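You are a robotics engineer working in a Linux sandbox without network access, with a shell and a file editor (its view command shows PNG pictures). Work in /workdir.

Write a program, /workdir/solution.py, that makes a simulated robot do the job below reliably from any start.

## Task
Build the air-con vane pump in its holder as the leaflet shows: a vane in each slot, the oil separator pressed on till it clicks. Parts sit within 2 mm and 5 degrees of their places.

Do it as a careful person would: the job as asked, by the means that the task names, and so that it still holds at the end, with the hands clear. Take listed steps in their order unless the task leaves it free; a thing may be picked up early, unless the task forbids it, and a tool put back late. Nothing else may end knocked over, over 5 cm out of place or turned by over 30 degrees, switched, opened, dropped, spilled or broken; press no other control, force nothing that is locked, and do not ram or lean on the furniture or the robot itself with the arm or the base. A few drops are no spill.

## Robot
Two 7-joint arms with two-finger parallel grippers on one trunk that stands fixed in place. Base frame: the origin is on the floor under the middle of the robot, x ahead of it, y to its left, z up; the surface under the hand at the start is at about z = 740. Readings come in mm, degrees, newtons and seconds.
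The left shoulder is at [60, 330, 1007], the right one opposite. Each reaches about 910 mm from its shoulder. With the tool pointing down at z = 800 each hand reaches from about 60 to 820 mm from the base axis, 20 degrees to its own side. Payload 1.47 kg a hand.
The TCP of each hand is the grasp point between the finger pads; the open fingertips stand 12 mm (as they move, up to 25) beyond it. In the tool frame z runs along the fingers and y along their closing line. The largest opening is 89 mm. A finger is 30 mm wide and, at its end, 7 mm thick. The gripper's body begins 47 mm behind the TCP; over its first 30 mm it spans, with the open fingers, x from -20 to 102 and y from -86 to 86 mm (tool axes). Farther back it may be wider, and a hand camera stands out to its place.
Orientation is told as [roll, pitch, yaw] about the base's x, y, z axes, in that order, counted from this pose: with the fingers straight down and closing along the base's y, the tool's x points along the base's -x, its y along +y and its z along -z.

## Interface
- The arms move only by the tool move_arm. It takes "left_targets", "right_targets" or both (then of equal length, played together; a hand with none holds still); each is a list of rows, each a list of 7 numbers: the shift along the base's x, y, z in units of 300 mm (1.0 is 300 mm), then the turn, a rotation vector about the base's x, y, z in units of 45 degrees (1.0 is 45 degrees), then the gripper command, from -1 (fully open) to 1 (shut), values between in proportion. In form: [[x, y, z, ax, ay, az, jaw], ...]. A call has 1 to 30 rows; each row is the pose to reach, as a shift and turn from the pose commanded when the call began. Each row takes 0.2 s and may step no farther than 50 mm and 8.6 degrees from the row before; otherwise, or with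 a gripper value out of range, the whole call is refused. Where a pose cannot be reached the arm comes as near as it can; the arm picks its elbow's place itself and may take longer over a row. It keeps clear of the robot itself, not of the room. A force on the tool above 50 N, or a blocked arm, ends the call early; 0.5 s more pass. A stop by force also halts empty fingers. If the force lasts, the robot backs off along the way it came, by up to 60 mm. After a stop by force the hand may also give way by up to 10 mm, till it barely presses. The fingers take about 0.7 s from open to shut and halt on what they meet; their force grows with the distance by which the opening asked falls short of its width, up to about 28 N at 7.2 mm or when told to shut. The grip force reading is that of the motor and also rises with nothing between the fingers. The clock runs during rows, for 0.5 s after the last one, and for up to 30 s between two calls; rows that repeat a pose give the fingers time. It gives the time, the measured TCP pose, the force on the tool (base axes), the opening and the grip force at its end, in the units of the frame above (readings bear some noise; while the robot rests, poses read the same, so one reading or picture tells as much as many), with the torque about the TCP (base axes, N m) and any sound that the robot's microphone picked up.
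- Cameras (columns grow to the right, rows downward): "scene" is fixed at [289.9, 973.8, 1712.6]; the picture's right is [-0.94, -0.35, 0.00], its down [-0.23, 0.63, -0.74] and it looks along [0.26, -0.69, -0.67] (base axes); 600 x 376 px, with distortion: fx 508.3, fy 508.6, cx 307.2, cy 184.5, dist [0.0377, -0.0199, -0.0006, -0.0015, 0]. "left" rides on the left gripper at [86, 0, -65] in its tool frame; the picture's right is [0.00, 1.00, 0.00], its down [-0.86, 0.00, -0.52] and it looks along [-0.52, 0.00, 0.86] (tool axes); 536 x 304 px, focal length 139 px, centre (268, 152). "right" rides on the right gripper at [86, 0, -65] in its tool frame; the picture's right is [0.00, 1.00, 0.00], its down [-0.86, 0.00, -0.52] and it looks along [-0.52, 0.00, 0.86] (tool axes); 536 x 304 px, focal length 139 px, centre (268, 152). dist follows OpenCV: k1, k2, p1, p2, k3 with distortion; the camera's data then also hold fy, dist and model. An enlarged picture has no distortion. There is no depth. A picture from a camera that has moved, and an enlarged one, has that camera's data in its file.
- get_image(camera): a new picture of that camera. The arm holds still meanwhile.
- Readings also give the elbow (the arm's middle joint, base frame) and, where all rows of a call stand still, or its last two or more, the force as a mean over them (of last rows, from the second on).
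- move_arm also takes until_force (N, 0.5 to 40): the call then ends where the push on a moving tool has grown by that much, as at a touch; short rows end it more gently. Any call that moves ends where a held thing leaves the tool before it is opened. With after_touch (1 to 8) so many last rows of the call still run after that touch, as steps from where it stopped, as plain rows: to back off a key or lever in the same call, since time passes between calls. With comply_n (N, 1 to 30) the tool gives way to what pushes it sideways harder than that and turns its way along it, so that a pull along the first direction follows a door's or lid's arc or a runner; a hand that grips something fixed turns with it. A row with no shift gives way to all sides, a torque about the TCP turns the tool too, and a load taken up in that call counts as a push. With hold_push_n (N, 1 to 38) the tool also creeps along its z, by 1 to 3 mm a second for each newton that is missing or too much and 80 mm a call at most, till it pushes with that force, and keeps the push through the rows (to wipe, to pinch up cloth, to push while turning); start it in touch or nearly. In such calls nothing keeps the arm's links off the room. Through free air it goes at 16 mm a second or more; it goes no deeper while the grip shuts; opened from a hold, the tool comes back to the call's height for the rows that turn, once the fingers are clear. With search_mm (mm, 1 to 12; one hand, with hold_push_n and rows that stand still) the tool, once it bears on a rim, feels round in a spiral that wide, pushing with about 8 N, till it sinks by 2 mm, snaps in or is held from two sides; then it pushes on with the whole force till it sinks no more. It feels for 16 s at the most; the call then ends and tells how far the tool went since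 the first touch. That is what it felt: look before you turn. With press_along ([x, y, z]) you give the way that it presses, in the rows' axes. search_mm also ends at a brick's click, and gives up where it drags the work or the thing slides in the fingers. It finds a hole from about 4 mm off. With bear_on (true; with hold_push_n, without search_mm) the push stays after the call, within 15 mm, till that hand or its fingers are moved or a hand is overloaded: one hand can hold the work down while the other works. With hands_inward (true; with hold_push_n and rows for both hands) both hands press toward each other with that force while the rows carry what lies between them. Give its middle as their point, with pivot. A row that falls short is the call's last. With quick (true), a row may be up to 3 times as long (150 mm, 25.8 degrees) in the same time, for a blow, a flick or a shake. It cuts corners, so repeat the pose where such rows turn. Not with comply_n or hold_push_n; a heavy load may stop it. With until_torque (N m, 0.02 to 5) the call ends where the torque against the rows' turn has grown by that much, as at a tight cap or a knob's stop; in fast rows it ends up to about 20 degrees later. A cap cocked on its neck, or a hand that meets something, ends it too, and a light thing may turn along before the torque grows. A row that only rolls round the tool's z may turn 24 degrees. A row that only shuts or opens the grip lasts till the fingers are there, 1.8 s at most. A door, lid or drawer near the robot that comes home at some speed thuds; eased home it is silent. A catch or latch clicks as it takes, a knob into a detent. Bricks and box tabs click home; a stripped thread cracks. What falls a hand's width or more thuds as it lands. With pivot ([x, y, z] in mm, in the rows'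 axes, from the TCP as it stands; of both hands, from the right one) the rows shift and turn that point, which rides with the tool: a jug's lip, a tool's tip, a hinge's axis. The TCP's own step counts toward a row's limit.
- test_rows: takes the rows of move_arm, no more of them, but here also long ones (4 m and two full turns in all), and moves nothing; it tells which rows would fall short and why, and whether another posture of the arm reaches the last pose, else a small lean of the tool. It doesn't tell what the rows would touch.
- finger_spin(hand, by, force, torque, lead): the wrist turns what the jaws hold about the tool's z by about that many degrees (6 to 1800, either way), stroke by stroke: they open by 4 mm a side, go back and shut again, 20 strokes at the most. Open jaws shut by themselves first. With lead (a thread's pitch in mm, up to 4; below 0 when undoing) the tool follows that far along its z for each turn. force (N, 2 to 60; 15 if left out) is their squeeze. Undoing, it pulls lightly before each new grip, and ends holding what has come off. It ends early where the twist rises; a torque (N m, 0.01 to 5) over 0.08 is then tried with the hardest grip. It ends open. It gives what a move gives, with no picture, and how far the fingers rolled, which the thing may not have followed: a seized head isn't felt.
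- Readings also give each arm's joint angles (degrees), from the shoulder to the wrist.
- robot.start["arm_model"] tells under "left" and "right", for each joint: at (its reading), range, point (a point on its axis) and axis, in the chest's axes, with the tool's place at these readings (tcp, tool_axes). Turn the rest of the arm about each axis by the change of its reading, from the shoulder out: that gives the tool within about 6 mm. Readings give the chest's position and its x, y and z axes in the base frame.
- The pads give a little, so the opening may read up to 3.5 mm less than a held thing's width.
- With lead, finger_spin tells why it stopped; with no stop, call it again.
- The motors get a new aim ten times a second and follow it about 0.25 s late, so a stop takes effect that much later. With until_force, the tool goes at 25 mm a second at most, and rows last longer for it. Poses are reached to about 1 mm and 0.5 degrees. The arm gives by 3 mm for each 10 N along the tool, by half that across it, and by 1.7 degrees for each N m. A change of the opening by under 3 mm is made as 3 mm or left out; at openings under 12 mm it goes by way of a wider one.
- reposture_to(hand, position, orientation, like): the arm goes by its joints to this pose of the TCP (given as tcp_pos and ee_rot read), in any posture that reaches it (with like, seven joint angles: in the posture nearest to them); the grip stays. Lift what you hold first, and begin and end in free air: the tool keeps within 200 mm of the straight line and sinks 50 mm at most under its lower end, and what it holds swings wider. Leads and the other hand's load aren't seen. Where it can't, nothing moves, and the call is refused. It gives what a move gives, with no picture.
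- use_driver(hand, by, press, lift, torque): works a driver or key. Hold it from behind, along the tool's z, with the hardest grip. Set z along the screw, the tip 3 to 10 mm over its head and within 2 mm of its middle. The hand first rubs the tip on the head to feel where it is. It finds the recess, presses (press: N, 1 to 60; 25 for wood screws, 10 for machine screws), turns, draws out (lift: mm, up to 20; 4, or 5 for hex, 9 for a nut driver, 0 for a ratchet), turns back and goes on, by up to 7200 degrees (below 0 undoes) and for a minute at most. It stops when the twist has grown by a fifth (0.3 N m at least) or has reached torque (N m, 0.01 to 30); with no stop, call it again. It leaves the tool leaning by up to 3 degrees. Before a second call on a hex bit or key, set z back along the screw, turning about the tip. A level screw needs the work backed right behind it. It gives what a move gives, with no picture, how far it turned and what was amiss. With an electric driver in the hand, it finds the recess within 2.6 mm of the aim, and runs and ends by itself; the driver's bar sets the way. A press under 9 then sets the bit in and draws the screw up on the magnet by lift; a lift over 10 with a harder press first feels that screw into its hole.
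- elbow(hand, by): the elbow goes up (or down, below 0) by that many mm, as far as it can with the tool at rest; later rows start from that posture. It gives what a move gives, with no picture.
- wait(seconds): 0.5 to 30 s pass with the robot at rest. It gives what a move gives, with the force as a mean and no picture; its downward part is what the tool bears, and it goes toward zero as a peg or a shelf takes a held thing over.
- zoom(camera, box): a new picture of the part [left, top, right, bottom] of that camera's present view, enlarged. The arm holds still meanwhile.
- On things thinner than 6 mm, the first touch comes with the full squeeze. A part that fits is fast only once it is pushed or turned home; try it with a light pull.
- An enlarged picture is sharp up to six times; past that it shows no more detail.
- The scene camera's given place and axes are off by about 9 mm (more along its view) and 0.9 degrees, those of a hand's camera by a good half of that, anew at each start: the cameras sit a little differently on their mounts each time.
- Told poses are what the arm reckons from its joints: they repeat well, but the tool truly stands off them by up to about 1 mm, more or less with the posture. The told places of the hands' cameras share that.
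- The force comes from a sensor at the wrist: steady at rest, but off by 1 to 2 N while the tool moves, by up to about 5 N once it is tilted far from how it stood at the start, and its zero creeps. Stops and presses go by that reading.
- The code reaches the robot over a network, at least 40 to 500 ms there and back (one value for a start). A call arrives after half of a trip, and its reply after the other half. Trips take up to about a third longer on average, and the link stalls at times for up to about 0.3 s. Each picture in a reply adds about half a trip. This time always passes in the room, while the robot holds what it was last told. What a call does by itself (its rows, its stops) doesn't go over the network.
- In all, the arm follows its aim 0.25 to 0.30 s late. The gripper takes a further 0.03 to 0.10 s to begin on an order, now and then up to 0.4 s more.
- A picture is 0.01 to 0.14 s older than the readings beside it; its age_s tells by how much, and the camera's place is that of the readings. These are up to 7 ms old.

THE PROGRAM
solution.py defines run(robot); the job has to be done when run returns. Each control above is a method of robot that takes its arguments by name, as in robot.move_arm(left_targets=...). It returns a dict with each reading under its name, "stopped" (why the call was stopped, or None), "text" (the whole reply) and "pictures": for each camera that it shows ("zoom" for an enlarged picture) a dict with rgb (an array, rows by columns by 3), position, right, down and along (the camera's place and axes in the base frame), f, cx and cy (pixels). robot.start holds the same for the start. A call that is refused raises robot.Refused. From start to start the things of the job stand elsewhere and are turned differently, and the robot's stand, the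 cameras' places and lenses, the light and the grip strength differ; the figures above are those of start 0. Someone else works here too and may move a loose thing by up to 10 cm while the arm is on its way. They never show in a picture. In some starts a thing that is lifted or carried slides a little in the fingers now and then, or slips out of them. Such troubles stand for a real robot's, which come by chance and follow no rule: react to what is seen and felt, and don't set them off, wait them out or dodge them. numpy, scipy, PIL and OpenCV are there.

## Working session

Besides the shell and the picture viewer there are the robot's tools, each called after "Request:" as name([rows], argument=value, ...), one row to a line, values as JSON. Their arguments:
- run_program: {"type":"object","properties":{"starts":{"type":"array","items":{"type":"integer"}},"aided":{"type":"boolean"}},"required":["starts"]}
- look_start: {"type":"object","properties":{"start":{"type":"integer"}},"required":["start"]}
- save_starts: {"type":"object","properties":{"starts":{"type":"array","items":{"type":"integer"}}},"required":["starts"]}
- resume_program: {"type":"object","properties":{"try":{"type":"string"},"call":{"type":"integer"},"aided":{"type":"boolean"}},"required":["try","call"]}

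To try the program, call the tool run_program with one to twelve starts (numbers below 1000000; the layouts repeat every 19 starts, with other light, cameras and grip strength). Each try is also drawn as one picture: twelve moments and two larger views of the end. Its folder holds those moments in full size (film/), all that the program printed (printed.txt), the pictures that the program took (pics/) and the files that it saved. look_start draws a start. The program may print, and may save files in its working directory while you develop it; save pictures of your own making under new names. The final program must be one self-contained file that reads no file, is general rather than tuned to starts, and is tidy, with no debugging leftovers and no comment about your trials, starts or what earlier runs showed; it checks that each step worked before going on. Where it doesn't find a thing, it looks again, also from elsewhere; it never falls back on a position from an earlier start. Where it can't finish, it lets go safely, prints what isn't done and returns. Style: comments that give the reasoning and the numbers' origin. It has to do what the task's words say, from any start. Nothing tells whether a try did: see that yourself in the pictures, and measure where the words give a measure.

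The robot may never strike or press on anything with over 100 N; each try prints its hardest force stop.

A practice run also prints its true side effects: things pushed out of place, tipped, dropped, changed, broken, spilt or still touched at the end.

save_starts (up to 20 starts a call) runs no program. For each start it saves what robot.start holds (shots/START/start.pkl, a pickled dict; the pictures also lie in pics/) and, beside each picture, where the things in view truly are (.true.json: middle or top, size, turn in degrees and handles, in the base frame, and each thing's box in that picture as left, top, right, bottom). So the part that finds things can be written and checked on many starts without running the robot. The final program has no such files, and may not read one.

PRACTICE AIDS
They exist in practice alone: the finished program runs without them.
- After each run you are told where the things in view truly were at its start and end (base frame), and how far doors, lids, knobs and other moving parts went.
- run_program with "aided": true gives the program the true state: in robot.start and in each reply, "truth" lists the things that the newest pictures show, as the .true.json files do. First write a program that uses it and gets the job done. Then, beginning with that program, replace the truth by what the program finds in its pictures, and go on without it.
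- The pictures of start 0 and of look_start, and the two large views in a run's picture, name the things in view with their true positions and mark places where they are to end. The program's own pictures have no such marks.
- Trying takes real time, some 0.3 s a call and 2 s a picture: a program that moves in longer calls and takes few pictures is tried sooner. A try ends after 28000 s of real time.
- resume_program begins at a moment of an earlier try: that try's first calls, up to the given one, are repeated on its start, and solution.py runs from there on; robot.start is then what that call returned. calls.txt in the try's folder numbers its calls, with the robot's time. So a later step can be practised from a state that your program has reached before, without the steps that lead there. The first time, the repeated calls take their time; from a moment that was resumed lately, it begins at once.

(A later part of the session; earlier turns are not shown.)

```bash
cd /workdir && cat src/g_job.py
```

```text
# ------------------------------------------------------------------------------------------------
# The job
# ------------------------------------------------------------------------------------------------

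# Heights of the parts' undersides over the head's top, and how far above that each first engages.
PLACES = {PIN: (-9, 9), CYLINDER: (0, 45), ROTOR: (-40, 40), VANE: (0, 36), PLATE: (36, 18), SEPARATOR: (48, 14)}
# Within this height over its place a part is past all rims and may be let go. The press fits grip
# before they are home: a pin from 6.6 mm on, the separator from 8 mm at the most.
GUIDED = {PIN: 8.0, CYLINDER: 30.0, ROTOR: 30.0, VANE: 1.5, PLATE: 7.0, SEPARATOR: 10.0}
# A part that looks this much too high isn't home.
PROUD = {CYLINDER: 2.5, ROTOR: 2.5, VANE: 6.0, PLATE: 2.0, SEPARATOR: 2.0}
PRESSABLE = (PIN, PLATE, SEPARATOR)
ATTEMPTS = 8
# Where a part that meets a rim is tried next: shifts along the tool's x and y, and a turn.
PECKS = [(0, 0, 0), (1.3, 0, 0), (-1.3, 0, 0), (0, 1, 0), (0, -1, 0), (0, 0, 2.5), (0, 0, -2.5)]


class Job(Bench):
    def place_of(self, part):
        frame = self.head.pose @ pose([0, 0, PLACES[part.shape][0]])
        if part.shape is PIN:
            return frame @ pose([*PIN_HOLES[self.pins.index(part)], 0])
        if part.shape is ROTOR:
            # One slot points along the bore's long axis, as in the leaflet.
            return frame @ spun(-90)
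        if part.shape is VANE:
            # Against the slot's inner end a vane is 17 mm from the axis; the bore leaves it 1.4 mm or more.
            return self.rotor.pose @ spun(SLOT_ANGLES[self.vanes.index(part)]) @ pose([17.8, 0, 40])
        return frame

    def goals(self, part):
        """The poses in which the part counts as in its place."""
        period = 180 if part.shape is VANE else part.shape.period or 15
        return [self.place_of(part) @ spun(angle) for angle in range(0, 360, period)]

    def offset(self, part):
        """How far the part's underside is beside its place, and how far over it."""
        x, y, z = apply(inverse(self.place_of(part)), part.pose[:3, 3])
        return np.hypot(x, y), z

    def in_pump(self, part):
        """Whether the part needs no new grip: it is in its place, or a press will bring it there."""
        beside, over = self.offset(part)
        return beside < 3 and over < (GUIDED if part.shape in PRESSABLE else PROUD)[part.shape] and tilt_of(part.pose) < 6

    def planner(self, part):
        return Planner(self.arms, part, self.obstacles(), self.level(), self.failed)

    # Taking

    def fetch(self, part):
        """Gets the part into a hand. Gives that hand, and whether it came by way of the other one."""
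        if part not in self.in_holders:
            self.look_at(part)
        planner, plan = self.planner(part), None
        if tilt_of(part.pose) < 35:
            # A part that no grasp brings to its place is taken anyway, and then set down nearer.
            plan = planner.for_upright(self.goals(part)) or planner.for_upright([part.pose])
        elif part.shape in SIDE_GRIPS:
            plan = planner.for_lying()
        if plan is None:
            raise Trouble(f"no hand can take the {part.name} as it lies")
        note("plan", part.name, plan.arm.side, plan.grasp[:3, 3], 180 - tilt_of(plan.grasp), plan.early, plan.width)
        tool = part.pose @ plan.grasp
        try:
            self.take(part, plan)
            return (self.hand_over(plan.arm), True) if plan.goal is None else (plan.arm, False)
        except Trouble:
            self.failed.append((plan.arm, tool))
            raise

    def take(self, part, plan):
        arm, lying = plan.arm, plan.goal is None
        self.engage(arm)
        arm.open_to(WIDEST)
        before, middle, tool = part.pose, part.middle(), part.pose @ plan.grasp
        way = UP if lying else part.pose[:3, 2]
        for height in np.arange(HOVER, 140, 15):
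            hover = shifted(tool, height * way)
            if clearance(gripper(hover, WIDEST), self.obstacles()) > 8:
                break
        self.travel(arm, hover)
        self.measure(part, [arm.look(part.points(), 10)])
        part.pose = turned_like(part.shape, part.pose, before)
        if length(part.middle() - middle) > 5 or length(difference(part.pose, before)[3:]) > (14 if lying else 6):
            raise Trouble(f"the {part.name} has moved")
        arm.open_to(opening(plan.width))
        if lying:
            # The picture gives place and heading; the height is felt, as a thin part leaves no room for error.
            turn = wrapped(bearing(part.pose[:3, 2]) - bearing(before[:3, 2]))
            tool = nudged(tool, np.r_[(part.middle() - middle) * [1, 1, 0], turn * UP], apply(inverse(tool), middle))
            arm.straight(raised(tool, 25))
            arm.feel(tool[2, 3] - 2, 3)
            if arm.tool[2, 3] > tool[2, 3] + 3:
                raise Trouble(f"the fingers met something on their way to the {part.name}")
            self.grip(arm, part, inverse(arm.tool) @ part.pose, plan.width)
        else:
            self.close_in(part, plan)
        self.in_holders.discard(part)
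        arm.straight(shifted(arm.aim, 20 * way), step=5)
        note("lifted", arm.gap, arm.force, arm.torque)
        arm.check_grip()

    def close_in(self, part, plan):
        """Brings the fingers in along the part's axis, and grips."""
        arm, tool = plan.arm, part.pose @ plan.grasp
        arm.straight(part.pose @ raised(plan.grasp, 25))
        if not arm.straight(tool, step=5, until_force=5):
            raise Trouble(f"the fingers met something on their way to the {part.name}")
        arm.settle(tool)
        self.grip(arm, part, inverse(plan.grasp), plan.width)

    def grip(self, arm, part, grasp, width):
        arm.open_to(0)
        arm.rest()
        note("gripped", part.name, arm.gap, width, arm.force)
        # The pads give, so the opening reads up to 3.5 mm under the width.
        if not max(width - 3.6, 2) < arm.gap < width + 3:
            missed = Lost if arm.gap < 2 else Trouble
            arm.open_to(opening(width))
            raise missed(f"the fingers didn't shut on the {part.name}")
        arm.held, arm.grasp, arm.width = part, grasp, arm.gap

    def hand_over(self, giver):
        """Passes a part that was taken lying to the other hand, which takes it as if it stood."""
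        part, taker = giver.held, self.other(giver)
        shape = part.shape
        if shape in SMALL and inverse(giver.grasp)[2, 3] > shape.middle[2]:
            giver.grasp = end_for_end(shape, giver.grasp)
        # Over the free table before the board, where both arms are half stretched.
        point = np.array([500, 20 + self.site[1, 3] / 2, self.level() + 50])
        found = self.planner(part).for_passing(giver, taker, self.goals(part), point)
        if found is None:
            raise Trouble(f"the {part.name} can't change hands as it is held")
        plan, meeting = found
        note("passing", plan.grasp[:3, 3], 180 - tilt_of(plan.grasp), tilt_of(meeting), 180 - tilt_of(meeting @ inverse(giver.grasp)))
        self.travel(giver, meeting @ inverse(giver.grasp))
        self.engage(taker)
        taker.open_to(WIDEST)
        self.travel(taker, part.pose @ raised(plan.grasp, 110))
        # Two pictures from different distances tell how far off the part is.
        views = [taker.look(part.points(), 16)]
        taker.straight(part.pose @ raised(plan.grasp, 45))
        views.append(taker.look(part.points(), 14))
        before, hand = part.pose, [gripper(giver.tool, giver.gap)]
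        self.find_in_fingers(giver, views, hand, play=2.0)
        part.pose = best_turn(views, shape, part.pose, hand)
        part.pose, share = refine(views, [part], [1, 1, 1, 2, 2, 2], hand)
        note("offered", (difference(part.pose, before).reshape(2, 3) @ giver.tool[:3, :3]).ravel(), share)
        # The grasp stays as it was planned, whichever way the part turned out to be rolled.
        roll = 0 if shape is VANE else bearing(part.pose[:3, :3].T @ before[:3, 0])
        plan.grasp = spun(roll) @ plan.grasp
        if share < 0.3 or clearance(gripper(part.pose @ plan.grasp, opening(plan.width)), hand) < 0.5:
            raise Trouble(f"the {part.name} has shifted in the fingers")
        taker.open_to(opening(plan.width))
        self.close_in(part, plan)
        giver.held = None
        giver.open_to(opening(giver.width))
        self.back_off(giver, 70)
        self.park(giver)
        taker.check_grip()
        return taker

    def back_off(self, arm, distance):
        arm.straight(shifted(arm.aim, -distance * arm.aim[:3, 2]), step=12)

    def set_down(self, arm):
        """Lays what the hand holds on a free spot of the table, upright if it is held that way."""
        part = arm.held
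        upright = tilt_of(arm.grasp) > 115 and tilt_of(part.pose) < 60
        axes = rot(swing(part.pose[:3, 2], UP) if upright else swing(arm.tool[:3, 2], -UP)) @ part.pose[:3, :3]
        others = [thing for thing in self.things() if thing is not part]
        options = []
        for x, y, yaw in itertools.product((-185, -250), range(-200, 201, 50), range(0, 360, 30)):
            spot = apply(self.site, [x, y, TABLE_Z])
            frame = laid_down(part.shape, rot([0, 0, yaw]) @ axes, spot, spot[2])
            tool = frame @ inverse(arm.grasp)
            free = min(length((thing.middle() - spot)[:2]) - thing.shape.size for thing in others)
            options.append((arm.strain(tool) + 0.5 * max(100 - free, 0) + 0.03 * length(spot - [500, 50 * arm.sign, spot[2]])
                            + 0.03 * abs(arm.wrist_turn(tool) - arm.joints[6] - 180), tool))
        tool = min(options, key=lambda option: option[0])[1]
        self.engage(arm)
        self.travel(arm, raised(tool, 15))
        arm.feel(tool[2, 3] - 10, 3 + max(-arm.force[2], 0))
        self.let_go(arm)

    # Carrying

    def find_in_fingers(self, arm, views, others, play=0.3):
        """Fits the held part anew: it can slide along the pads and pivot between them, and has
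        only so much play across them. Gives the confirmed share."""
        part, axes = arm.held, arm.tool[:3, :3]
        shape, pivot = part.shape, apply(inverse(arm.grasp), [0, 0, fingertip(arm.gap) - 8])
        frames = [nudged(arm.tool @ arm.grasp, np.r_[aside * axes[:, 1], pitch * axes[:, 1]], pivot)
                  for pitch in range(-30, 31, 3) for aside in ([0] if play < 1 else [-play, 0, play])]
        sigma = [4, play, 4, 0.5 + play, 6, 2 * bool(shape.period) + play * (play > 1)]
        fits = [refine(views, [Thing("", shape, frame)], sigma, others, axes=axes)
                for _, frame in scan(views, shape, frames, 12, others, "all", plane=axes.T[::2])[:4]]
        part.pose, share = max(fits, key=lambda fit: fit[1])
        return share

    def check_hold(self, arm, doubt):
        """Measures the part in the fingers."""
        part = arm.held
        view = arm.look(part.points(), 12)
        arm.check_grip()
        shape, expected, axes = part.shape, part.pose, arm.tool[:3, :3]
        others = [thing for thing in self.things() if thing is not part]
        kept, share = refine([view], [part], [0.8, 0.3, 0.25, 0.5, 0.5, 2 * bool(shape.period)], others, axes=axes)
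        part.pose = kept
        note("in hand", (difference(part.pose, expected).reshape(2, 3) @ axes).ravel(), share, arm.gap, arm.force)
        if shape in SMALL:
            # The hand's camera lies in the plane in which these slide. It shows whether both ends
            # are still in place; where they have gone takes a view from the side.
            edges = visible_edges(view, part, others)
            edges = edges[np.abs(edges[:, 3:] @ part.pose[:3, :3].T @ axes[:, 1]) > 0.7]
            ends = [confirmed(view, part.pose, edges[(edges[:, 2] > shape.middle[2]) == top]) for top in (False, True)]
            note("ends", np.array(ends))
            if doubt or min(ends) < 0.25 or length(difference(kept, expected)[:3]) > 1.3:
                share = self.find_in_fingers(arm, [view, self.side_view(arm)], others)
                note("slid", (difference(part.pose, expected).reshape(2, 3) @ axes).ravel(), share)
        else:
            moved_share = self.find_in_fingers(arm, [view], others)
            note("free", (difference(part.pose, expected).reshape(2, 3) @ axes).ravel(), moved_share)
            if moved_share < share + 0.06:
                part.pose = kept
        arm.grasp = inverse(arm.tool) @ part.pose
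        # The cylinder hangs beside the fingers, and tips unless they reach 12 mm down its wall.
        if shape is CYLINDER and apply(inverse(arm.grasp), [0, 0, fingertip(arm.gap)])[2] > 36 - 12:
            raise Trouble("the cylinder has slid down in the fingers")

    def plan_held(self, arm):
        part = arm.held
        plan = self.planner(part).for_held(arm, inverse(arm.grasp), arm.width, self.goals(part), arm.joints[6] + 180, 0.2)[1]
        if plan is None:
            raise Trouble(f"the {part.name} can't be put in as it is held")
        return plan

    def put(self, arm, doubt):
        """Tells whether the part went in; if not, it is still held."""
        part = arm.held
        shape, entry = part.shape, PLACES[part.shape][1]
        plan = self.plan_held(arm)
        hover = raised(plan.goal, entry + 14) @ plan.grasp
        # Beside the pump, the part shows against the board and doesn't hide the pump.
        shifts = ([-75, 0, 0], [-40, 90, 0], [-40, -90, 0], [0, 105, 0], [0, -105, 0], [0, 0, 0])
        asides = [shifted(hover, hover[:3, :3] @ shift * [1, 1, 0] + 15 * UP) for shift in shifts]
        self.travel(arm, max(asides, key=arm.reaches))
        self.check_hold(arm, doubt)
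        if shape in (CYLINDER, PLATE):
            self.see_pump(arm.look(self.head.points(), 25))
        plan = self.plan_held(arm)
        self.travel(arm, raised(plan.goal, entry + 14) @ plan.grasp)
        if shape not in (CYLINDER, PLATE):
            self.see_pump(arm.look(self.head.points(), 14))
        goal = turned_like(shape, self.place_of(part), plan.goal)
        across = (goal @ plan.grasp)[:3, 1]
        for along, aside, turn in PECKS if doubt else PECKS[:1]:
            arm.check_grip()
            tool = nudged(goal, np.r_[along * np.cross(across, -UP) + aside * across, turn * UP]) @ plan.grasp
            arm.settle(raised(tool, entry + 3))
            # The weight that the pump takes over counts as a push.
            weight = max(-arm.force[2], 0)
            for force in (6, 12):
                arm.feel(tool[2, 3] + (plan.early or -3), force + weight)
                short = arm.tool[2, 3] - tool[2, 3] - plan.early
                note("down", difference(arm.tool, tool), arm.force, arm.torque, "short", short)
                if shape in SMALL or not 2 < short < GUIDED[shape]:
                    break
            arm.check_grip()
            if short < GUIDED[shape] and (shape is not VANE or self.seat_vane(arm, -self.place_of(part)[:3, 0])):
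                self.let_go(arm)
                part.pose = goal
                return True
            arm.straight(raised(tool, entry + 4), step=8)
        return False

    def seat_vane(self, arm, inward):
        """Slides the vane to the inner end of its slot. That it stops there shows that it is in."""
        before = arm.force
        for _ in range(3):
            arm.straight(shifted(arm.aim, 1.2 * inward))
            note("inward", (arm.force - before) @ inward)
            if (before - arm.force) @ inward > 1.3:
                return True
        return False

    def let_go(self, arm):
        arm.open_to(opening(arm.width))
        arm.held = None
        arm.straight(raised(arm.aim, HOVER), step=12)
        arm.open_to(WIDEST)

    # In the pump

    def inspect(self, arm, part):
        """Looks at a part in the pump, from where the hand is. Tells whether it is home."""
        shape = part.shape
        view = arm.look(np.vstack([part.points(), self.head.points()]), 6)
        self.see_pump(view)
        goal = turned_like(shape, self.place_of(part), part.pose)
        if shape is VANE:
            stuck = shows_raised(view, goal)
            part.pose = raised(goal, 20 * stuck)
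            return not stuck
        others = [thing for thing in self.things() if thing is not part]
        heights = [raised(goal, height) for height in np.arange(0, PLACES[shape][1] + 1, 1.5)]
        part.pose = scan([view], shape, heights, 0, others, "all")[0][1]
        part.pose, share = refine([view], [part], [0.2, 0.2, 1, 0.3, 0.3, 2 * bool(shape.period)], others)
        note("inspect", part.name, difference(part.pose, goal), share)
        if share < 0.35:
            raise Lost(f"the {part.name} isn't in its place")
        return self.offset(part)[1] < PROUD[shape]

    def press_home(self, part):
        """Presses on the part's top with the shut fingertips, as it would slide in a grip. They also
        feel its height. Gives the hand that did it."""
        shape = part.shape
        top = part.shape.solids[-1].top * UP
        place = apply(self.place_of(part), top)
        found = self.planner(part).for_pressing(place)
        if found is None:
            raise Trouble(f"no hand gets on top of the {part.name}")
        arm, tool = found
        self.engage(arm)
        self.travel(arm, raised(tool, 40))
        self.see_pump(arm.look(self.head.points(), 14))
        tool = shifted(tool, apply(self.place_of(part), top) - place)
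        arm.open_to(0)
        arm.settle(raised(tool, PLACES[shape][1] + 4))
        if arm.feel(tool[2, 3] - 3, 3):
            raise Lost(f"the {part.name} isn't under the fingertips")
        heights = [arm.tool[2, 3] - tool[2, 3]]
        note("touch", difference(arm.tool, tool))

        def home():
            heights.append(arm.tool[2, 3] - tool[2, 3])
            if shape is SEPARATOR:
                return self.left.heard_click or self.right.heard_click
            return heights[-1] < 1.2 and heights[-2] - heights[-1] < 0.4 and len(heights) > 4

        pressed = arm.press(tool, home)
        note("pressed", np.array(heights), pressed)
        arm.straight(raised(tool, 40))
        arm.open_to(WIDEST)
        part.pose = raised(turned_like(shape, self.place_of(part), part.pose), 0 if pressed else heights[-1])
        if not pressed:
            raise Trouble(f"the {part.name} doesn't go home")
        return arm

    def straighten(self, pin):
        """A seated pin can lean by several degrees, and then misses its hole in the cylinder. The
        flat pads set it upright along their closing line, so it is squeezed twice, crosswise."""
        pin.pose = self.place_of(pin)
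        found = self.planner(pin).for_straightening()
        if found is None:
            raise Trouble(f"no hand gets round the {pin.name}")
        arm, both = found
        self.engage(arm)
        for grasp in both:
            self.travel(arm, raised(self.place_of(pin) @ grasp, HOVER))
            arm.open_to(30)
            self.see_pump(arm.look(self.head.points(), 14))
            tool = self.place_of(pin) @ grasp
            if not arm.straight(tool, step=5, until_force=3):
                raise Trouble(f"the fingers met something on their way to the {pin.name}")
            arm.settle(tool)
            arm.open_to(0)
            arm.rest()
            note("squeezed", arm.gap, arm.force, difference(arm.tool, tool))
            there = arm.gap > 3
            arm.open_to(opening(arm.gap))
            arm.straight(raised(tool, HOVER), step=12)
            if not there:
                raise Trouble(f"the {pin.name} isn't in its hole")
        arm.open_to(WIDEST)

    def check_seat(self, arm, part):
        shape = part.shape
        if shape in (PIN, SEPARATOR) or (shape is PLATE and not self.inspect(arm, part)):
            arm = self.press_home(part)
        if shape is PIN:
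            self.straighten(part)
        elif not self.inspect(arm, part):
            raise Trouble(f"the {part.name} stands proud")

    # The order of work

    def free_hands(self):
        for arm in sorted(self.arms, key=lambda arm: bool(arm.held)):
            if arm.held:
                self.set_down(arm)
            elif not arm.parked:
                self.back_off(arm, 30)

    def relocate(self, part):
        """Finds a part that was lost. It may have fallen into its place or back into its holder,
        where it would be taken for a piece of these."""
        last, over_place = part.pose, self.offset(part)[0] < 25
        guesses = [(self.place_of(part), False)] if over_place and part.shape is not VANE else []
        if part in self.holders:
            guesses.append((self.holders[part].pose, True))
        for part.pose, in_holder in guesses:
            self.in_holders = self.in_holders | {part} if in_holder else self.in_holders - {part}
            try:
                return self.look_at(part)
            except Lost:
                continue
        self.in_holders.discard(part)
        part.pose = None
        self.search(last[:3, 3] * [1, 1, 0] + TABLE_HEIGHT * UP)
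        if part.pose is None and over_place and part.shape in SMALL:
            # A vane in its slot looks much like the empty slot; a pin is felt for.
            part.pose = self.place_of(part)
        elif part.pose is None:
            part.pose = last
            raise Lost(f"the {part.name} isn't to be seen")

    def fit(self, part):
        """Takes step after step, each chosen from what was last seen and felt, till the part sits."""
        lost, pushed_pins, self.failed = False, False, []
        for attempt in range(ATTEMPTS):
            try:
                if attempt:
                    self.free_hands()
                if part.pose is None:
                    self.search()
                    if part.pose is None:
                        raise Trouble(f"the {part.name} isn't to be seen")
                elif lost:
                    self.relocate(part)
                    lost = False
                if self.in_pump(part):
                    arm = self.go_to_see(part.middle(), 170)
                else:
                    for pin in self.pins if pushed_pins else []:
                        self.straighten(pin)
                    arm, doubt = self.fetch(part)
                    pushed_pins = part is self.cylinder
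                    if not (self.put(arm, doubt) or self.put(arm, True)):
                        raise Trouble(f"the {part.name} doesn't go in")
                self.check_seat(arm, part)
                self.fitted.append(part)
                return
            except Trouble as trouble:
                note("TROUBLE", trouble)
                lost |= isinstance(trouble, Lost)
        raise Trouble(f"the {part.name} couldn't be fitted")

    def build(self):
        self.centre_elbow(self.right)
        self.find_board()
        self.head.pose = self.site
        for arm in self.arms:
            self.calibrate(arm)
        self.lay_out()
        self.search()
        for part in self.parts:
            self.fit(part)

    def clear_away(self):
        """Leaves nothing in the hands, and the hands beside the work."""
        for _ in range(3):
            try:
                if any(arm.held for arm in self.arms):
                    self.free_hands()
                for arm in sorted(self.arms, key=lambda arm: arm.parked):
                    self.park(arm)
                return
            except (Trouble, self.robot.Refused) as trouble:
                print(f"Setback: {trouble}.")


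def run(robot):
    job = Job(robot)
    try:
        job.build()
    except (Trouble, robot.Refused) as trouble:
        print(f"Stopped: {trouble}.")
    job.clear_away()
    missing = [part.name for part in job.parts if part not in job.fitted]
    print(f"Not fitted: {', '.join(missing)}." if missing else "The pump is built.")
```

```bash
cd /workdir && cat dev/fk.py dev/cal.py dev/dbg.py dev/ed.py dev/build.sh dev/log.sh; cat dev/plans.py; ls; ls dev
```

```text
import pickle,numpy as np,cv2
np.set_printoptions(precision=1,suppress=True,linewidth=200)
def rot(v): return cv2.Rodrigues(np.radians(np.asarray(v,float)))[0]
M=pickle.load(open('/workdir/shots/0/start.pkl','rb'))['arm_model']
def fk(side,q):
    m=M[side];R=np.eye(3);t=np.zeros(3);pts=[];ax=[]
    for p,a,q0,qq in zip(m['point'],m['axis'],m['at'],q):
        p=R@np.array(p)+t;a=R@np.array(a);pts.append(p+[0,0,1007]);ax.append(a)
        r=rot(a*(qq-q0));R=r@R;t=r@(t-p)+p
    return np.array(pts),np.array(ax),R@np.array(m['tcp'])+t+[0,0,1007]
exec(open('/workdir/dev/off.py').read())
import re
def solve(views, fview, head0, first_mount, sig_rot, sig_view, sig_vrot):
    arm=views[0].arm
    for v in views+[fview]: v.arm.mount=first_mount
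    fingers = Thing("", FINGERS, fview.tool); view=fview
    fingers.pose = scan([view], FINGERS, [view.tool], 6, step=0.5, plane=(view.tool[:3, 1], np.zeros(3)))[0][1]
    fingers.pose, share = refine([view], [fingers], [0, 1, 1, 0, 0, 0], reaches=(4, 3, 2, 2), axes=view.tool[:3, :3])
    bf = apply(inverse(view.camera()), fingers.middle())
    def mount(x):
        frame = nudged(first_mount, x[:6])
        return shifted(frame, -apply(frame, bf) * [0, share > 0.5, 0])
    H=Thing('',HEAD,head0)
    terms=[(v,visible_edges(v,H),lambda x,tool=v.tool,k=k: inverse(nudged(tool,x[12+6*k:18+6*k])@mount(x))@nudged(head0,x[6:12])) for k,v in enumerate(views)]
    x,fit=fit_edges(terms,[4,4,4,*[sig_rot]*3,3,3,0.3,0,0,2]+([sig_view]*3+[sig_vrot]*3)*len(views),(14,10,8,6,4,3,3,2,2))
    return mount(x),nudged(head0,x[6:12]),fit,x
out={}
for d in sorted(sum([glob.glob(f'/workdir/runs/{a}*') for a in sys.argv[1:]],[])):
    L=pickle.load(open(d+'/log.pkl','rb')); lines=open(d+'/log.txt').read().split('\n'); st=int(d.split('start')[1])
    for side in ('left','right'):
        ids=[int(re.search(r' v(\d+)\]',l)[1]) for l in lines if f'calib {side}' in l]; fi=ids[-1]+1
        views=[mkview(L[i]) for i in ids]; fv=mkview(L[fi]); m0=L[fi]['mount']; head0=L[ids[-1]]['fits'][-1]['after']
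        head0=pose([*head0[:2,3],798],rot([0,0,wrapped(bearing(head0[:3,0]),180)]))
        row=[]
        for cfg in ((1,0,0),(0.4,0.5,0.15),(0.3,0.5,0.1)):
            m,h,fit,x=solve(views,fv,head0,m0,*cfg)
            row.append(f"{(m[:3,3]-NOMINAL_MOUNT[:3,3]).round(1)} {rot_vector(m@inverse(NOMINAL_MOUNT))} h{(h[:2,3]-head_of(st)).round(1)} yaw {bearing(h[:3,0]):.2f} f{fit:.2f}")
            out[d,side,cfg]=m
        print(d[-11:],side,*row,sep='\n    ',flush=True)
pickle.dump(out,open('/tmp/cal.pkl','wb'))


# ======== debug hooks (never in the final program) ========
import pickle as _pk, time as _tm, sys as _sys, os as _os
np.set_printoptions(precision=2, suppress=True, linewidth=220)
_LOG = []
_F = open('log.txt', 'w')
_J = open('joints.txt', 'w')
_T = [0.0, 0]
def _fmt(w):
    if isinstance(w, (float, np.floating)): return f'{w:.2f}'
    if isinstance(w, tuple): return '(' + ' '.join(_fmt(x) for x in w) + ')'
    return str(w).replace('\n', ' | ')
def note(*words):
    print(f'[{_T[0]:.0f}s c{_T[1]} v{len(_LOG) - 1}]', *[_fmt(w) for w in words], file=_F, flush=True)
_vi = View.__init__
def _vinit(s, picture, arm):
    _vi(s, picture, arm); s.idx = len(_LOG)
    _LOG.append(dict(pic=picture, side=arm.side, tool=arm.tool, gap=arm.gap, mount=arm.mount, cast=arm.cast, fits=[], call=_T[1]))
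View.__init__ = _vinit
_rf = refine
_NAMES = {v: k for k, v in list(globals().items()) if isinstance(v, Shape)}
def refine(views, things, sigma, others=(), **k):
    before = [(_NAMES.get(t.shape), t.pose) for t in things]
    fr, sh = _rf(views, things, sigma, others, **k)
    for v in views:
        _LOG[v.idx]['tool2'] = v.tool
        _LOG[v.idx]['fits'].append(dict(before=before, after=fr, share=sh, others=[(_NAMES.get(t.shape), t.pose) for t in others if t not in things and t.shape in _NAMES]))
    return fr, sh
class _Rob:
    def __init__(s, r): s.r = r; s.start = r.start; s.Refused = r.Refused
    def __getattr__(s, n):
        f = getattr(s.r, n)
        def call(**k):
            rep = f(**k); _T[1] += 1; _T[0] = rep.get('time', _T[0])
            if 'right_elbow' in rep:
                _ELB.append(rep['right_elbow'][1])
                print(_T[1], n, *[np.round(rep[f'{a}_{b}']).astype(int).tolist() for a in ('left', 'right') for b in ('tcp_pos', 'joint angles', 'elbow')], file=_J, flush=True)
            if n != 'zoom':
                extra = [l for l in rep['text'].split('\n') if not l.startswith(('left_', 'right_', 'time', 'chest', 'stops so far')) and 'changed by as much' not in l and 'joints allow' not in l and n != 'elbow']
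                if ''.join(extra).strip(): note('   #', n, ' '.join(extra)[:260])
            if 'truth' in rep and n == 'zoom': _TRUTH.append((len(_LOG), rep['truth']))
            return rep
        return call
_ELB = []; _TRUTH = []
_run = run
def run(robot):
    t0 = _tm.process_time()
    try:
        _run(_Rob(robot))
    except Exception:
        import traceback; note(traceback.format_exc()); print(traceback.format_exc()[-160:])
    finally:
        note('end; cpu', _tm.process_time() - t0, 'elbow min y', min(_ELB))
        _pk.dump(_LOG, open('log.pkl', 'wb')); _pk.dump(_TRUTH, open('truth.pkl', 'wb'))
def sub(f,a,b,n=1):
    f='/workdir/'+f; s=open(f).read(); assert a in s,(f,a); open(f,'w').write(s.replace(a,b,n))
def between(f,a,b,new):
    f='/workdir/'+f; s=open(f).read(); i=s.index(a); j=s.index(b,i) if b else len(s); open(f,'w').write(s[:i]+new+s[j:])
A,B,C,D,P,F,G=['src/'+n+'.py' for n in 'a_geometry b_vision c_arm d_find e_plan f_bench g_job'.split()]
#!/bin/sh
# dev/build.sh [extra files...]: concatenates the sources into solution.py
cd /workdir && cat src/*.py "$@" > solution.py && python3 -m py_compile solution.py
#!/bin/bash
# log.sh RUN [pattern]: troubles and odd lines
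for d in /workdir/runs/$1*; do echo "== $(basename $d)"; grep -E "${2:-TROUBLE|   #|Traceback|end;|passing|offered}" $d/log.txt | cut -c1-${3:-200}; done
exec(open('/workdir/dev/off.py').read())
import time
class R:
    def __init__(s,n):
        s.start=pickle.load(open(f'/workdir/shots/{n}/start.pkl','rb'))
N={'oval-bore cylinder':'cylinder','slotted rotor':'rotor','compressor rear plate':'plate','oil separator':'separator'}
def job(s):
    j=Job(R(s)); j.head.pose=pose([*head_of(s),798]); j.lay_out(); T=truth(s)
    for n,a in N.items():
        if n not in T: continue
        t=T[n];p=getattr(j,a);c=np.array(t['centre'],float)
        z=first_hits(j.room[1:],c+30*UP,-UP)[2]
        p.pose=pose([c[0],c[1],z],rot([0,0,t.get('turn_deg',t.get('yaw',0))+90]))
    for a,t in ((j.left,pose([400,560,1000],tool_axes(120))),(j.right,pose([450,j.site[1,3]-330,960],tool_axes(-60)))):
        a.tool=t;a.parked=True
    return j
if __name__=='__main__':
  print(truth(0)['slotted rotor'].keys())
  for s in map(int,sys.argv[1:]):
    j=job(s);out=[];t0=time.time()
    for p in j.parts:
        if p.pose is None: out.append('?'); p.pose=j.place_of(p); j.fitted.append(p); continue
        pl=j.planner(p).for_upright(j.goals(p))
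        out.append('NONE' if pl is None else f"{pl.arm.side[0]}{180-tilt_of(pl.grasp):.0f}"+(f"e{pl.early}" if pl.early else '')+f"b{min(pl.arm.posture(f@pl.grasp)[2] for f in (p.pose,pl.goal)):.0f}")
        p.pose=j.place_of(p); j.fitted.append(p)
    print(s,*out,f'{time.time()-t0:.0f}s')
__pycache__
dev
pics
runs
shots
solution.py
src
src_v1
start0
a.png
b.png
base0.py
build.sh
c.png
cal.py
crop.py
dbg.py
dbg0.py
e1.py
e2.py
e3.py
e4.py
e5.py
ed.py
f_job_old.txt
fing.py
fk.py
geo0.py
lean.py
leanfn.py
log.sh
m1.py
m2.py
m3.py
mm.npy
mont.py
mr.npy
off.py
plans.py
raw.py
scenes0.png
scenes1.png
scenes2.png
show.py
x1.py
x2.py
x3.py
```

```bash
cd /workdir && python3 -c "
import pickle
s=pickle.load(open('shots/0/start.pkl','rb'))
print(s.keys())
import pprint
pprint.pprint(s['arm_model'])
"
```

```text
dict_keys(['stopped', 'text', 'time', 'left_tcp_pos', 'left_ee_rot', 'left_force', 'left_wrist_torque', 'left_finger_gap', 'left_gripper_force', 'left_joint angles', 'left_elbow', 'right_tcp_pos', 'right_ee_rot', 'right_force', 'right_wrist_torque', 'right_finger_gap', 'right_gripper_force', 'right_joint angles', 'right_elbow', 'chest position', 'chest axes', 'pictures', 'arm_model'])
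{'left': {'at': [38.39, -20.9, -15.95, 123.71, -5.8, 76.5, -155.18],
          'axis': [[0.0, 0.0, -1.0],
                   [0.621, 0.7838, 0.0],
                   [0.2797, -0.2216, -0.9342],
                   [0.3958, 0.9131, -0.0981],
                   [-0.8828, 0.4078, 0.2331],
                   [0.4194, 0.9078, 0.0003],
                   [-0.0004, -0.0001, 1.0]],
          'point': [[60.0, 330.0, 0.0],
                    [60.0, 330.0, 0.0],
                    [-21.9, 394.9, 273.7],
                    [24.0, 377.0, 291.7],
                    [345.9, 236.9, 286.9],
                    [345.9, 236.9, 286.9],
                    [415.0, 205.0, 189.9]],
          'range': [[-175.0, 175.0],
                    [-116.0, 118.0],
                    [-175.0, 175.0],
                    [-3.0, 181.0],
                    [-175.0, 175.0],
                    [-95.0, 178.0],
                    [-175.0, 175.0]],
          'slides': [False, False, False, False, False, False, False],
          'tcp': [415.0, 205.0, 40.1],
          'tool_axes': [[-1.0, -0.0004, -0.0004],
                        [-0.0004, 1.0, 0.0001],
                        [0.0004, 0.0001, -1.0]]},
 'right': {'at': [83.29, -19.91, -50.8, 120.34, -16.15, 73.21, -140.96],
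           'axis': [[0.0, 0.0, 1.0],
                    [-0.9931, 0.1169, 0.0],
                    [-0.0398, -0.3383, 0.9402],
                    [-0.5425, 0.7975, 0.264],
                    [0.7444, 0.602, -0.2891],
                    [-0.6294, 0.7771, -0.0024],
                    [0.0013, -0.002, -1.0]],
           'point': [[60.0, -330.0, 0.0],
                     [60.0, -330.0, 0.0],
                     [48.3, -429.1, 275.5],
                     [92.4, -402.9, 286.8],
                     [377.5, -199.8, 259.1],
                     [377.5, -199.8, 259.1],
                     [436.7, -152.1, 162.1]],
           'range': [[-175.0, 175.0],
                     [-116.0, 118.0],
                     [-175.0, 175.0],
                     [-3.0, 181.0],
                     [-175.0, 175.0],
                     [-95.0, 178.0],
                     [-175.0, 175.0]],
           'slides': [False, False, False, False, False, False, False],
           'tcp': [436.9, -152.4, 12.3],
           'tool_axes': [[-1.0, 0.0007, -0.0013],
                         [0.0007, 1.0, -0.002],
                         [0.0013, -0.002, -1.0]]}}
```

```bash
cd /workdir && ls runs | tail -8; ls runs/017_start66; cat runs/017_start66/printed.txt | head; for s in $(seq 0 18); do python3 - <<EOF
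import pickle
s=pickle.load(open('shots/$s/start.pkl','rb'))
print($s, s['right_elbow'], s['right_tcp_pos'], s['left_elbow'], s['left_tcp_pos'], s['chest position'])
EOF
done
```

```text
016_start69
016_start70
016_start72
017_start58
017_start66
017_start69
017_start70
017_start72
calls.txt
film
film.png
joints.txt
log.pkl
log.txt
pics
printed.txt
solution.py
truth.pkl
Stopped: the vane 5 couldn't be fitted.
Not fitted: vane 5, rear plate, oil separator.
0 [92.9, -403.0, 1294.0] [437.0, -152.3, 1019.4] [24.1, 376.9, 1299.0] [415.0, 205.3, 1047.2] [-0.0, -0.1, 1007.0]
1 [44.0, -382.0, 1300.0] [374.9, -113.8, 1074.2] [29.9, 324.8, 1303.0] [344.0, 612.3, 1085.2] [-0.0, 0.1, 1006.9]
2 [36.9, -414.2, 1291.9] [363.1, -143.7, 1090.3] [74.0, 422.0, 1289.9] [425.9, 181.5, 1073.2] [0.0, -0.2, 1006.9]
3 [90.1, -417.1, 1290.0] [433.3, -163.6, 1021.3] [36.8, 411.0, 1292.0] [364.2, 144.3, 1101.7] [-0.1, 0.0, 1007.0]
4 [37.9, -408.1, 1292.9] [366.4, -138.1, 1080.3] [32.1, 422.0, 1288.8] [359.5, 156.0, 1105.0] [0.1, 0.1, 1006.8]
5 [27.9, -420.1, 1288.8] [359.5, -154.4, 1084.5] [36.0, 415.9, 1291.0] [363.1, 146.2, 1091.1] [-0.0, -0.1, 1007.0]
6 [44.2, -381.0, 1300.1] [374.7, -113.5, 1080.7] [29.0, 429.1, 1285.9] [440.4, 317.8, 1052.1] [-0.1, 0.0, 1006.9]
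7 [49.1, -503.0, 1249.0] [384.5, -257.3, 1092.4] [100.2, 303.1, 1301.0] [457.2, 70.4, 1040.4] [0.1, 0.2, 1007.1]
8 [45.0, -500.1, 1251.0] [376.6, -269.1, 1127.9] [55.1, 334.8, 1305.1] [384.3, 74.3, 1126.5] [0.0, 0.0, 1007.1]
9 [40.9, -360.2, 1303.0] [378.7, -99.8, 1081.9] [4.1, 430.9, 1280.9] [388.7, 251.1, 1070.0] [-0.1, 0.1, 1006.9]
10 [87.1, -429.2, 1287.1] [429.4, -173.4, 1035.2] [21.9, 377.8, 1298.0] [413.5, 207.7, 1052.1] [-0.1, -0.1, 1007.1]
11 [82.0, -447.0, 1279.9] [422.0, -190.7, 1066.2] [57.9, 348.0, 1304.0] [436.8, 151.7, 1042.0] [-0.1, 0.1, 1007.2]
12 [75.0, -458.0, 1275.1] [415.0, -205.4, 1081.2] [39.9, 406.9, 1294.0] [367.4, 135.6, 1085.4] [-0.1, 0.1, 1007.0]
13 [89.1, -416.1, 1291.1] [433.2, -163.3, 1060.6] [83.1, 481.0, 1262.1] [410.7, 214.2, 1071.3] [-0.2, -0.1, 1007.1]
14 [38.9, -428.9, 1286.8] [357.4, -159.0, 1120.9] [75.0, 320.1, 1303.9] [448.4, 113.1, 1034.4] [-0.1, -0.1, 1006.9]
15 [75.0, -234.1, 1287.9] [489.6, -336.0, 1042.0] [49.9, 335.0, 1304.0] [383.6, 76.3, 1116.0] [-0.0, -0.1, 1007.2]
16 [49.0, -375.9, 1301.1] [376.8, -107.5, 1102.5] [72.8, 521.0, 1234.8] [386.2, 254.5, 1095.2] [-0.1, -0.1, 1007.1]
17 [43.0, -380.9, 1300.0] [374.0, -114.5, 1088.8] [22.0, 455.9, 1273.9] [342.3, 190.7, 1116.0] [-0.2, 0.0, 1006.9]
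18 [19.0, -457.2, 1272.7] [341.0, -192.2, 1108.8] [50.0, 358.0, 1302.9] [380.7, 90.4, 1094.6] [0.2, 0.1, 1007.1]
```

```bash
cd /workdir && awk '{print}' runs/017_start66/joints.txt | python3 -c "
import sys,re
prev=None
for l in sys.stdin:
    m=re.findall(r'\[[^\]]*\]',l)
    k=' '.join(m[3:])
    e=eval(m[5])
    if prev is None or max(abs(a-b) for a,b in zip(e,prev))>12:
        print(l.split()[0],l.split()[1],k); prev=e
" | head -90
```

```text
1 reposture_to [439, -145, 1044] [20, -11, 6, 116, 1, 75, -155] [53, -327, 1305]
26 move_arm [627, 194, 902] [38, 57, 12, 49, -14, 57, 109] [269, -154, 1125]
29 move_arm [627, 90, 950] [15, 39, 32, 76, -25, 53, 19] [265, -248, 1207]
32 reposture_to [627, 90, 951] [26, 36, 15, 77, -11, 51, 12] [245, -226, 1215]
33 move_arm [642, 93, 892] [24, 42, 17, 76, -15, 46, -1] [267, -220, 1190]
44 move_arm [575, -78, 934] [14, 22, 15, 95, -6, 64, 0] [209, -281, 1260]
47 move_arm [690, -43, 975] [16, 31, 11, 79, -8, 52, 14] [246, -265, 1230]
56 move_arm [450, -200, 960] [9, -11, 9, 130, 2, 61, 17] [55, -323, 1305]
259 move_arm [585, -10, 1016] [10, 16, 10, 101, 51, 57, -14] [186, -299, 1275]
267 move_arm [528, 52, 946] [15, 16, 15, 112, 59, 43, -19] [183, -283, 1274]
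276 move_arm [666, 78, 935] [23, 36, 10, 83, 20, 36, -47] [255, -237, 1212]
279 move_arm [694, 136, 921] [28, 51, 8, 60, 14, 44, -40] [286, -199, 1150]
283 move_arm [694, 137, 868] [28, 54, 9, 63, 14, 37, -42] [293, -196, 1135]
285 move_arm [694, 136, 919] [28, 51, 9, 60, 14, 43, -40] [286, -200, 1150]
289 move_arm [450, -200, 960] [24, -11, -5, 130, -1, 61, 19] [59, -336, 1305]
378 reposture_to [450, -200, 960] [10, -11, 8, 130, 2, 61, 17] [55, -323, 1305]
379 move_arm [647, -82, 858] [-4, 39, 15, 95, 60, 57, -122] [285, -332, 1202]
383 move_arm [647, -83, 827] [-4, 43, 15, 94, 60, 56, -124] [297, -333, 1187]
385 move_arm [646, -85, 802] [-4, 46, 15, 93, 60, 55, -125] [306, -334, 1174]
390 move_arm [647, -84, 823] [-4, 43, 15, 94, 60, 55, -124] [297, -334, 1187]
391 move_arm [665, 148, 919] [78, 71, -63, 59, 6, 48, 73] [163, -60, 1078]
399 move_arm [703, 138, 898] [70, 78, -62, 47, 5, 51, 76] [205, -73, 1045]
409 move_arm [702, 139, 927] [70, 75, -62, 48, 4, 52, 75] [202, -73, 1058]
413 reposture_to [702, 139, 926] [54, 64, -15, 45, -49, 60, 92] [239, -107, 1090]
414 move_arm [653, -82, 899] [-18, 35, 43, 97, -1, 41, -61] [262, -360, 1224]
415 move_arm [649, -94, 926] [-21, 32, 45, 98, 1, 44, -62] [248, -364, 1236]
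416 reposture_to [649, -95, 926] [-5, 27, 24, 97, 17, 46, -72] [236, -323, 1247]
417 move_arm [647, -114, 860] [10, 33, 1, 94, 39, 53, 77] [260, -293, 1224]
422 move_arm [646, -116, 806] [9, 38, 3, 96, 43, 47, 71] [278, -293, 1207]
429 move_arm [705, 153, 917] [41, 54, -11, 56, 26, 42, 149] [270, -162, 1135]
440 move_arm [620, 214, 916] [52, 47, -13, 71, 25, 33, 155] [222, -141, 1171]
447 move_arm [706, 152, 899] [40, 55, -9, 58, 28, 38, 145] [272, -164, 1133]
461 move_arm [693, 137, 953] [41, 47, -11, 63, 27, 42, 146] [255, -175, 1169]
462 reposture_to [694, 136, 954] [34, 46, 1, 64, 15, 40, 152] [266, -191, 1171]
463 move_arm [449, -200, 960] [14, -11, 4, 130, 1, 61, 18] [56, -327, 1305]
481 move_arm [563, -112, 907] [17, 18, 7, 104, -2, 58, 25] [194, -282, 1269]
484 move_arm [646, -115, 860] [8, 33, 3, 94, 38, 54, 77] [262, -298, 1224]
489 move_arm [645, -114, 805] [8, 38, 4, 96, 41, 47, 72] [278, -295, 1207]
497 move_arm [588, -55, 908] [27, 27, 1, 91, 0, 62, 73] [220, -248, 1244]
501 move_arm [647, -108, 860] [39, 56, -16, 55, -15, 88, 121] [279, -171, 1130]
514 reposture_to [647, -93, 831] [30, 57, 5, 55, -31, 87, 130] [296, -190, 1123]
515 move_arm [667, -31, 908] [19, 48, 13, 58, -10, 76, 136] [294, -236, 1166]
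519 move_arm [648, -110, 892] [17, 56, 30, 52, -48, 99, -49] [308, -227, 1136]
523 move_arm [647, -94, 886] [20, 58, 29, 47, -48, 100, -49] [309, -213, 1121]
524 reposture_to [647, -94, 886] [26, 56, 13, 48, -36, 96, -52] [299, -199, 1127]
525 move_arm [626, -191, 908] [-4, 26, 22, 94, -11, 62, -54] [232, -323, 1249]
528 move_arm [647, -110, 890] [-14, 34, 32, 94, 19, 50, -90] [263, -353, 1224]
530 reposture_to [647, -126, 916] [-4, 29, 16, 93, 29, 57, -96] [248, -327, 1238]
531 move_arm [646, -115, 860] [15, 33, -6, 94, 44, 56, 74] [258, -281, 1223]
536 move_arm [645, -116, 805] [15, 38, -4, 96, 48, 49, 68] [274, -277, 1207]
543 move_arm [450, -200, 960] [22, -11, -3, 130, -1, 61, 19] [58, -334, 1305]
```

View /workdir/shots/9/pics/000_scene.png

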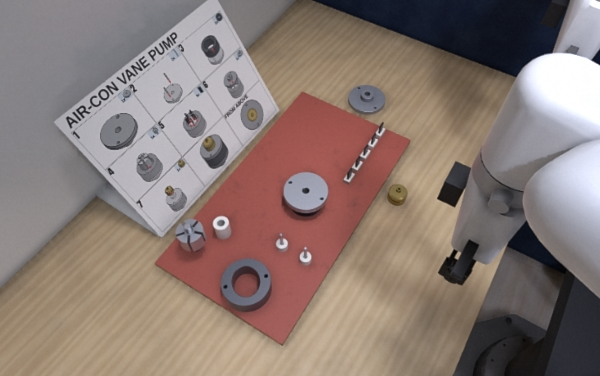

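```bash
cd /workdir && for f in runs/*/joints.txt; do grep -B1 " elbow " $f | grep -v '^--' | head -12; done 2>/dev/null | cut -c1-220 | head -60; grep -n "elbow" runs/017_start66/calls.txt | head
```

```text
(no output)
```

```bash
cd /workdir && ls runs; grep -l "elbow" runs/*/calls.txt | head -20; grep -n -B3 -A25 "def centre_elbow\|def raise_elbow" src_v1/*.py | head -80
```

```text
002_start3
003_start8
004_start8
005_start20
005_start21
005_start22
005_start23
005_start24
005_start26
005_start30
005_start31
005_start32
005_start34
005_start35
005_start36
006_start15
006_start8
007_start0
008_start0
009_start0
010_start0
011_start0
012_start39
012_start40
012_start42
012_start43
012_start45
012_start47
013_start0
014_start0
014_start15
014_start9
015_start58
015_start64
015_start69
015_start70
016_start58
016_start66
016_start69
016_start70
016_start72
017_start58
017_start66
017_start69
017_start70
017_start72
runs/006_start15/calls.txt
runs/006_start8/calls.txt
runs/007_start0/calls.txt
runs/008_start0/calls.txt
runs/009_start0/calls.txt
runs/010_start0/calls.txt
runs/011_start0/calls.txt
runs/012_start39/calls.txt
runs/012_start40/calls.txt
runs/012_start42/calls.txt
runs/012_start43/calls.txt
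runs/012_start45/calls.txt
runs/012_start47/calls.txt
runs/013_start0/calls.txt
src_v1/c_arm.py-142-        return [pose(start[:3, 3] + shift * share, tool_axes(yaw_0 + turn * share, lean_0 + (lean_1 - lean_0) * share))
src_v1/c_arm.py-143-                for share in np.cumsum(paces) / paces.sum()]
src_v1/c_arm.py-144-
src_v1/c_arm.py:145:    def raise_elbow(self):
src_v1/c_arm.py-146-        """The elbow drifts sideways as the hand turns; at its highest it is clear of the room."""
src_v1/c_arm.py-147-        if abs(self.joints[2]) > (15 if self.side == "right" else 45):
src_v1/c_arm.py-148-            self.read(self.robot.elbow(hand=self.side, by=100))
src_v1/c_arm.py-149-            self.aim = self.tool
src_v1/c_arm.py-150-
src_v1/c_arm.py-151-    def open_to(self, gap):
src_v1/c_arm.py-152-        jaw = 1 - 2 * gap / WIDEST
src_v1/c_arm.py-153-        if jaw != self.jaw:
src_v1/c_arm.py-154-            self.jaw = jaw
src_v1/c_arm.py-155-            self.play([self.aim])
src_v1/c_arm.py-156-
src_v1/c_arm.py-157-    # Looking
src_v1/c_arm.py-158-
src_v1/c_arm.py-159-    def look(self, points=None, margin=0.0, box=None):
src_v1/c_arm.py-160-        """An enlarged picture of these points and `margin` mm around them, or of a box of pixels."""
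src_v1/c_arm.py-161-        self.rest()
src_v1/c_arm.py-162-        if box is None:
src_v1/c_arm.py-163-            seen = apply(inverse(self.tool @ self.mount), points)
src_v1/c_arm.py-164-            depth = np.maximum(seen[:, 2:], 20)
src_v1/c_arm.py-165-            pixels, around = PICTURE / 2 + FOCAL * seen[:, :2] / depth, FOCAL * margin / depth
src_v1/c_arm.py-166-            low, high = (pixels - around).min(axis=0), (pixels + around).max(axis=0)
src_v1/c_arm.py-167-            # Enlarged pictures gain detail up to six times.
src_v1/c_arm.py-168-            half = PICTURE / 2 * np.clip(((high - low) / PICTURE).max(), 1 / 6, 0.9)
src_v1/c_arm.py-169-            middle = np.clip((low + high) / 2, half, PICTURE - half)
src_v1/c_arm.py-170-            box = [*(middle - half), *(middle + half)]
```

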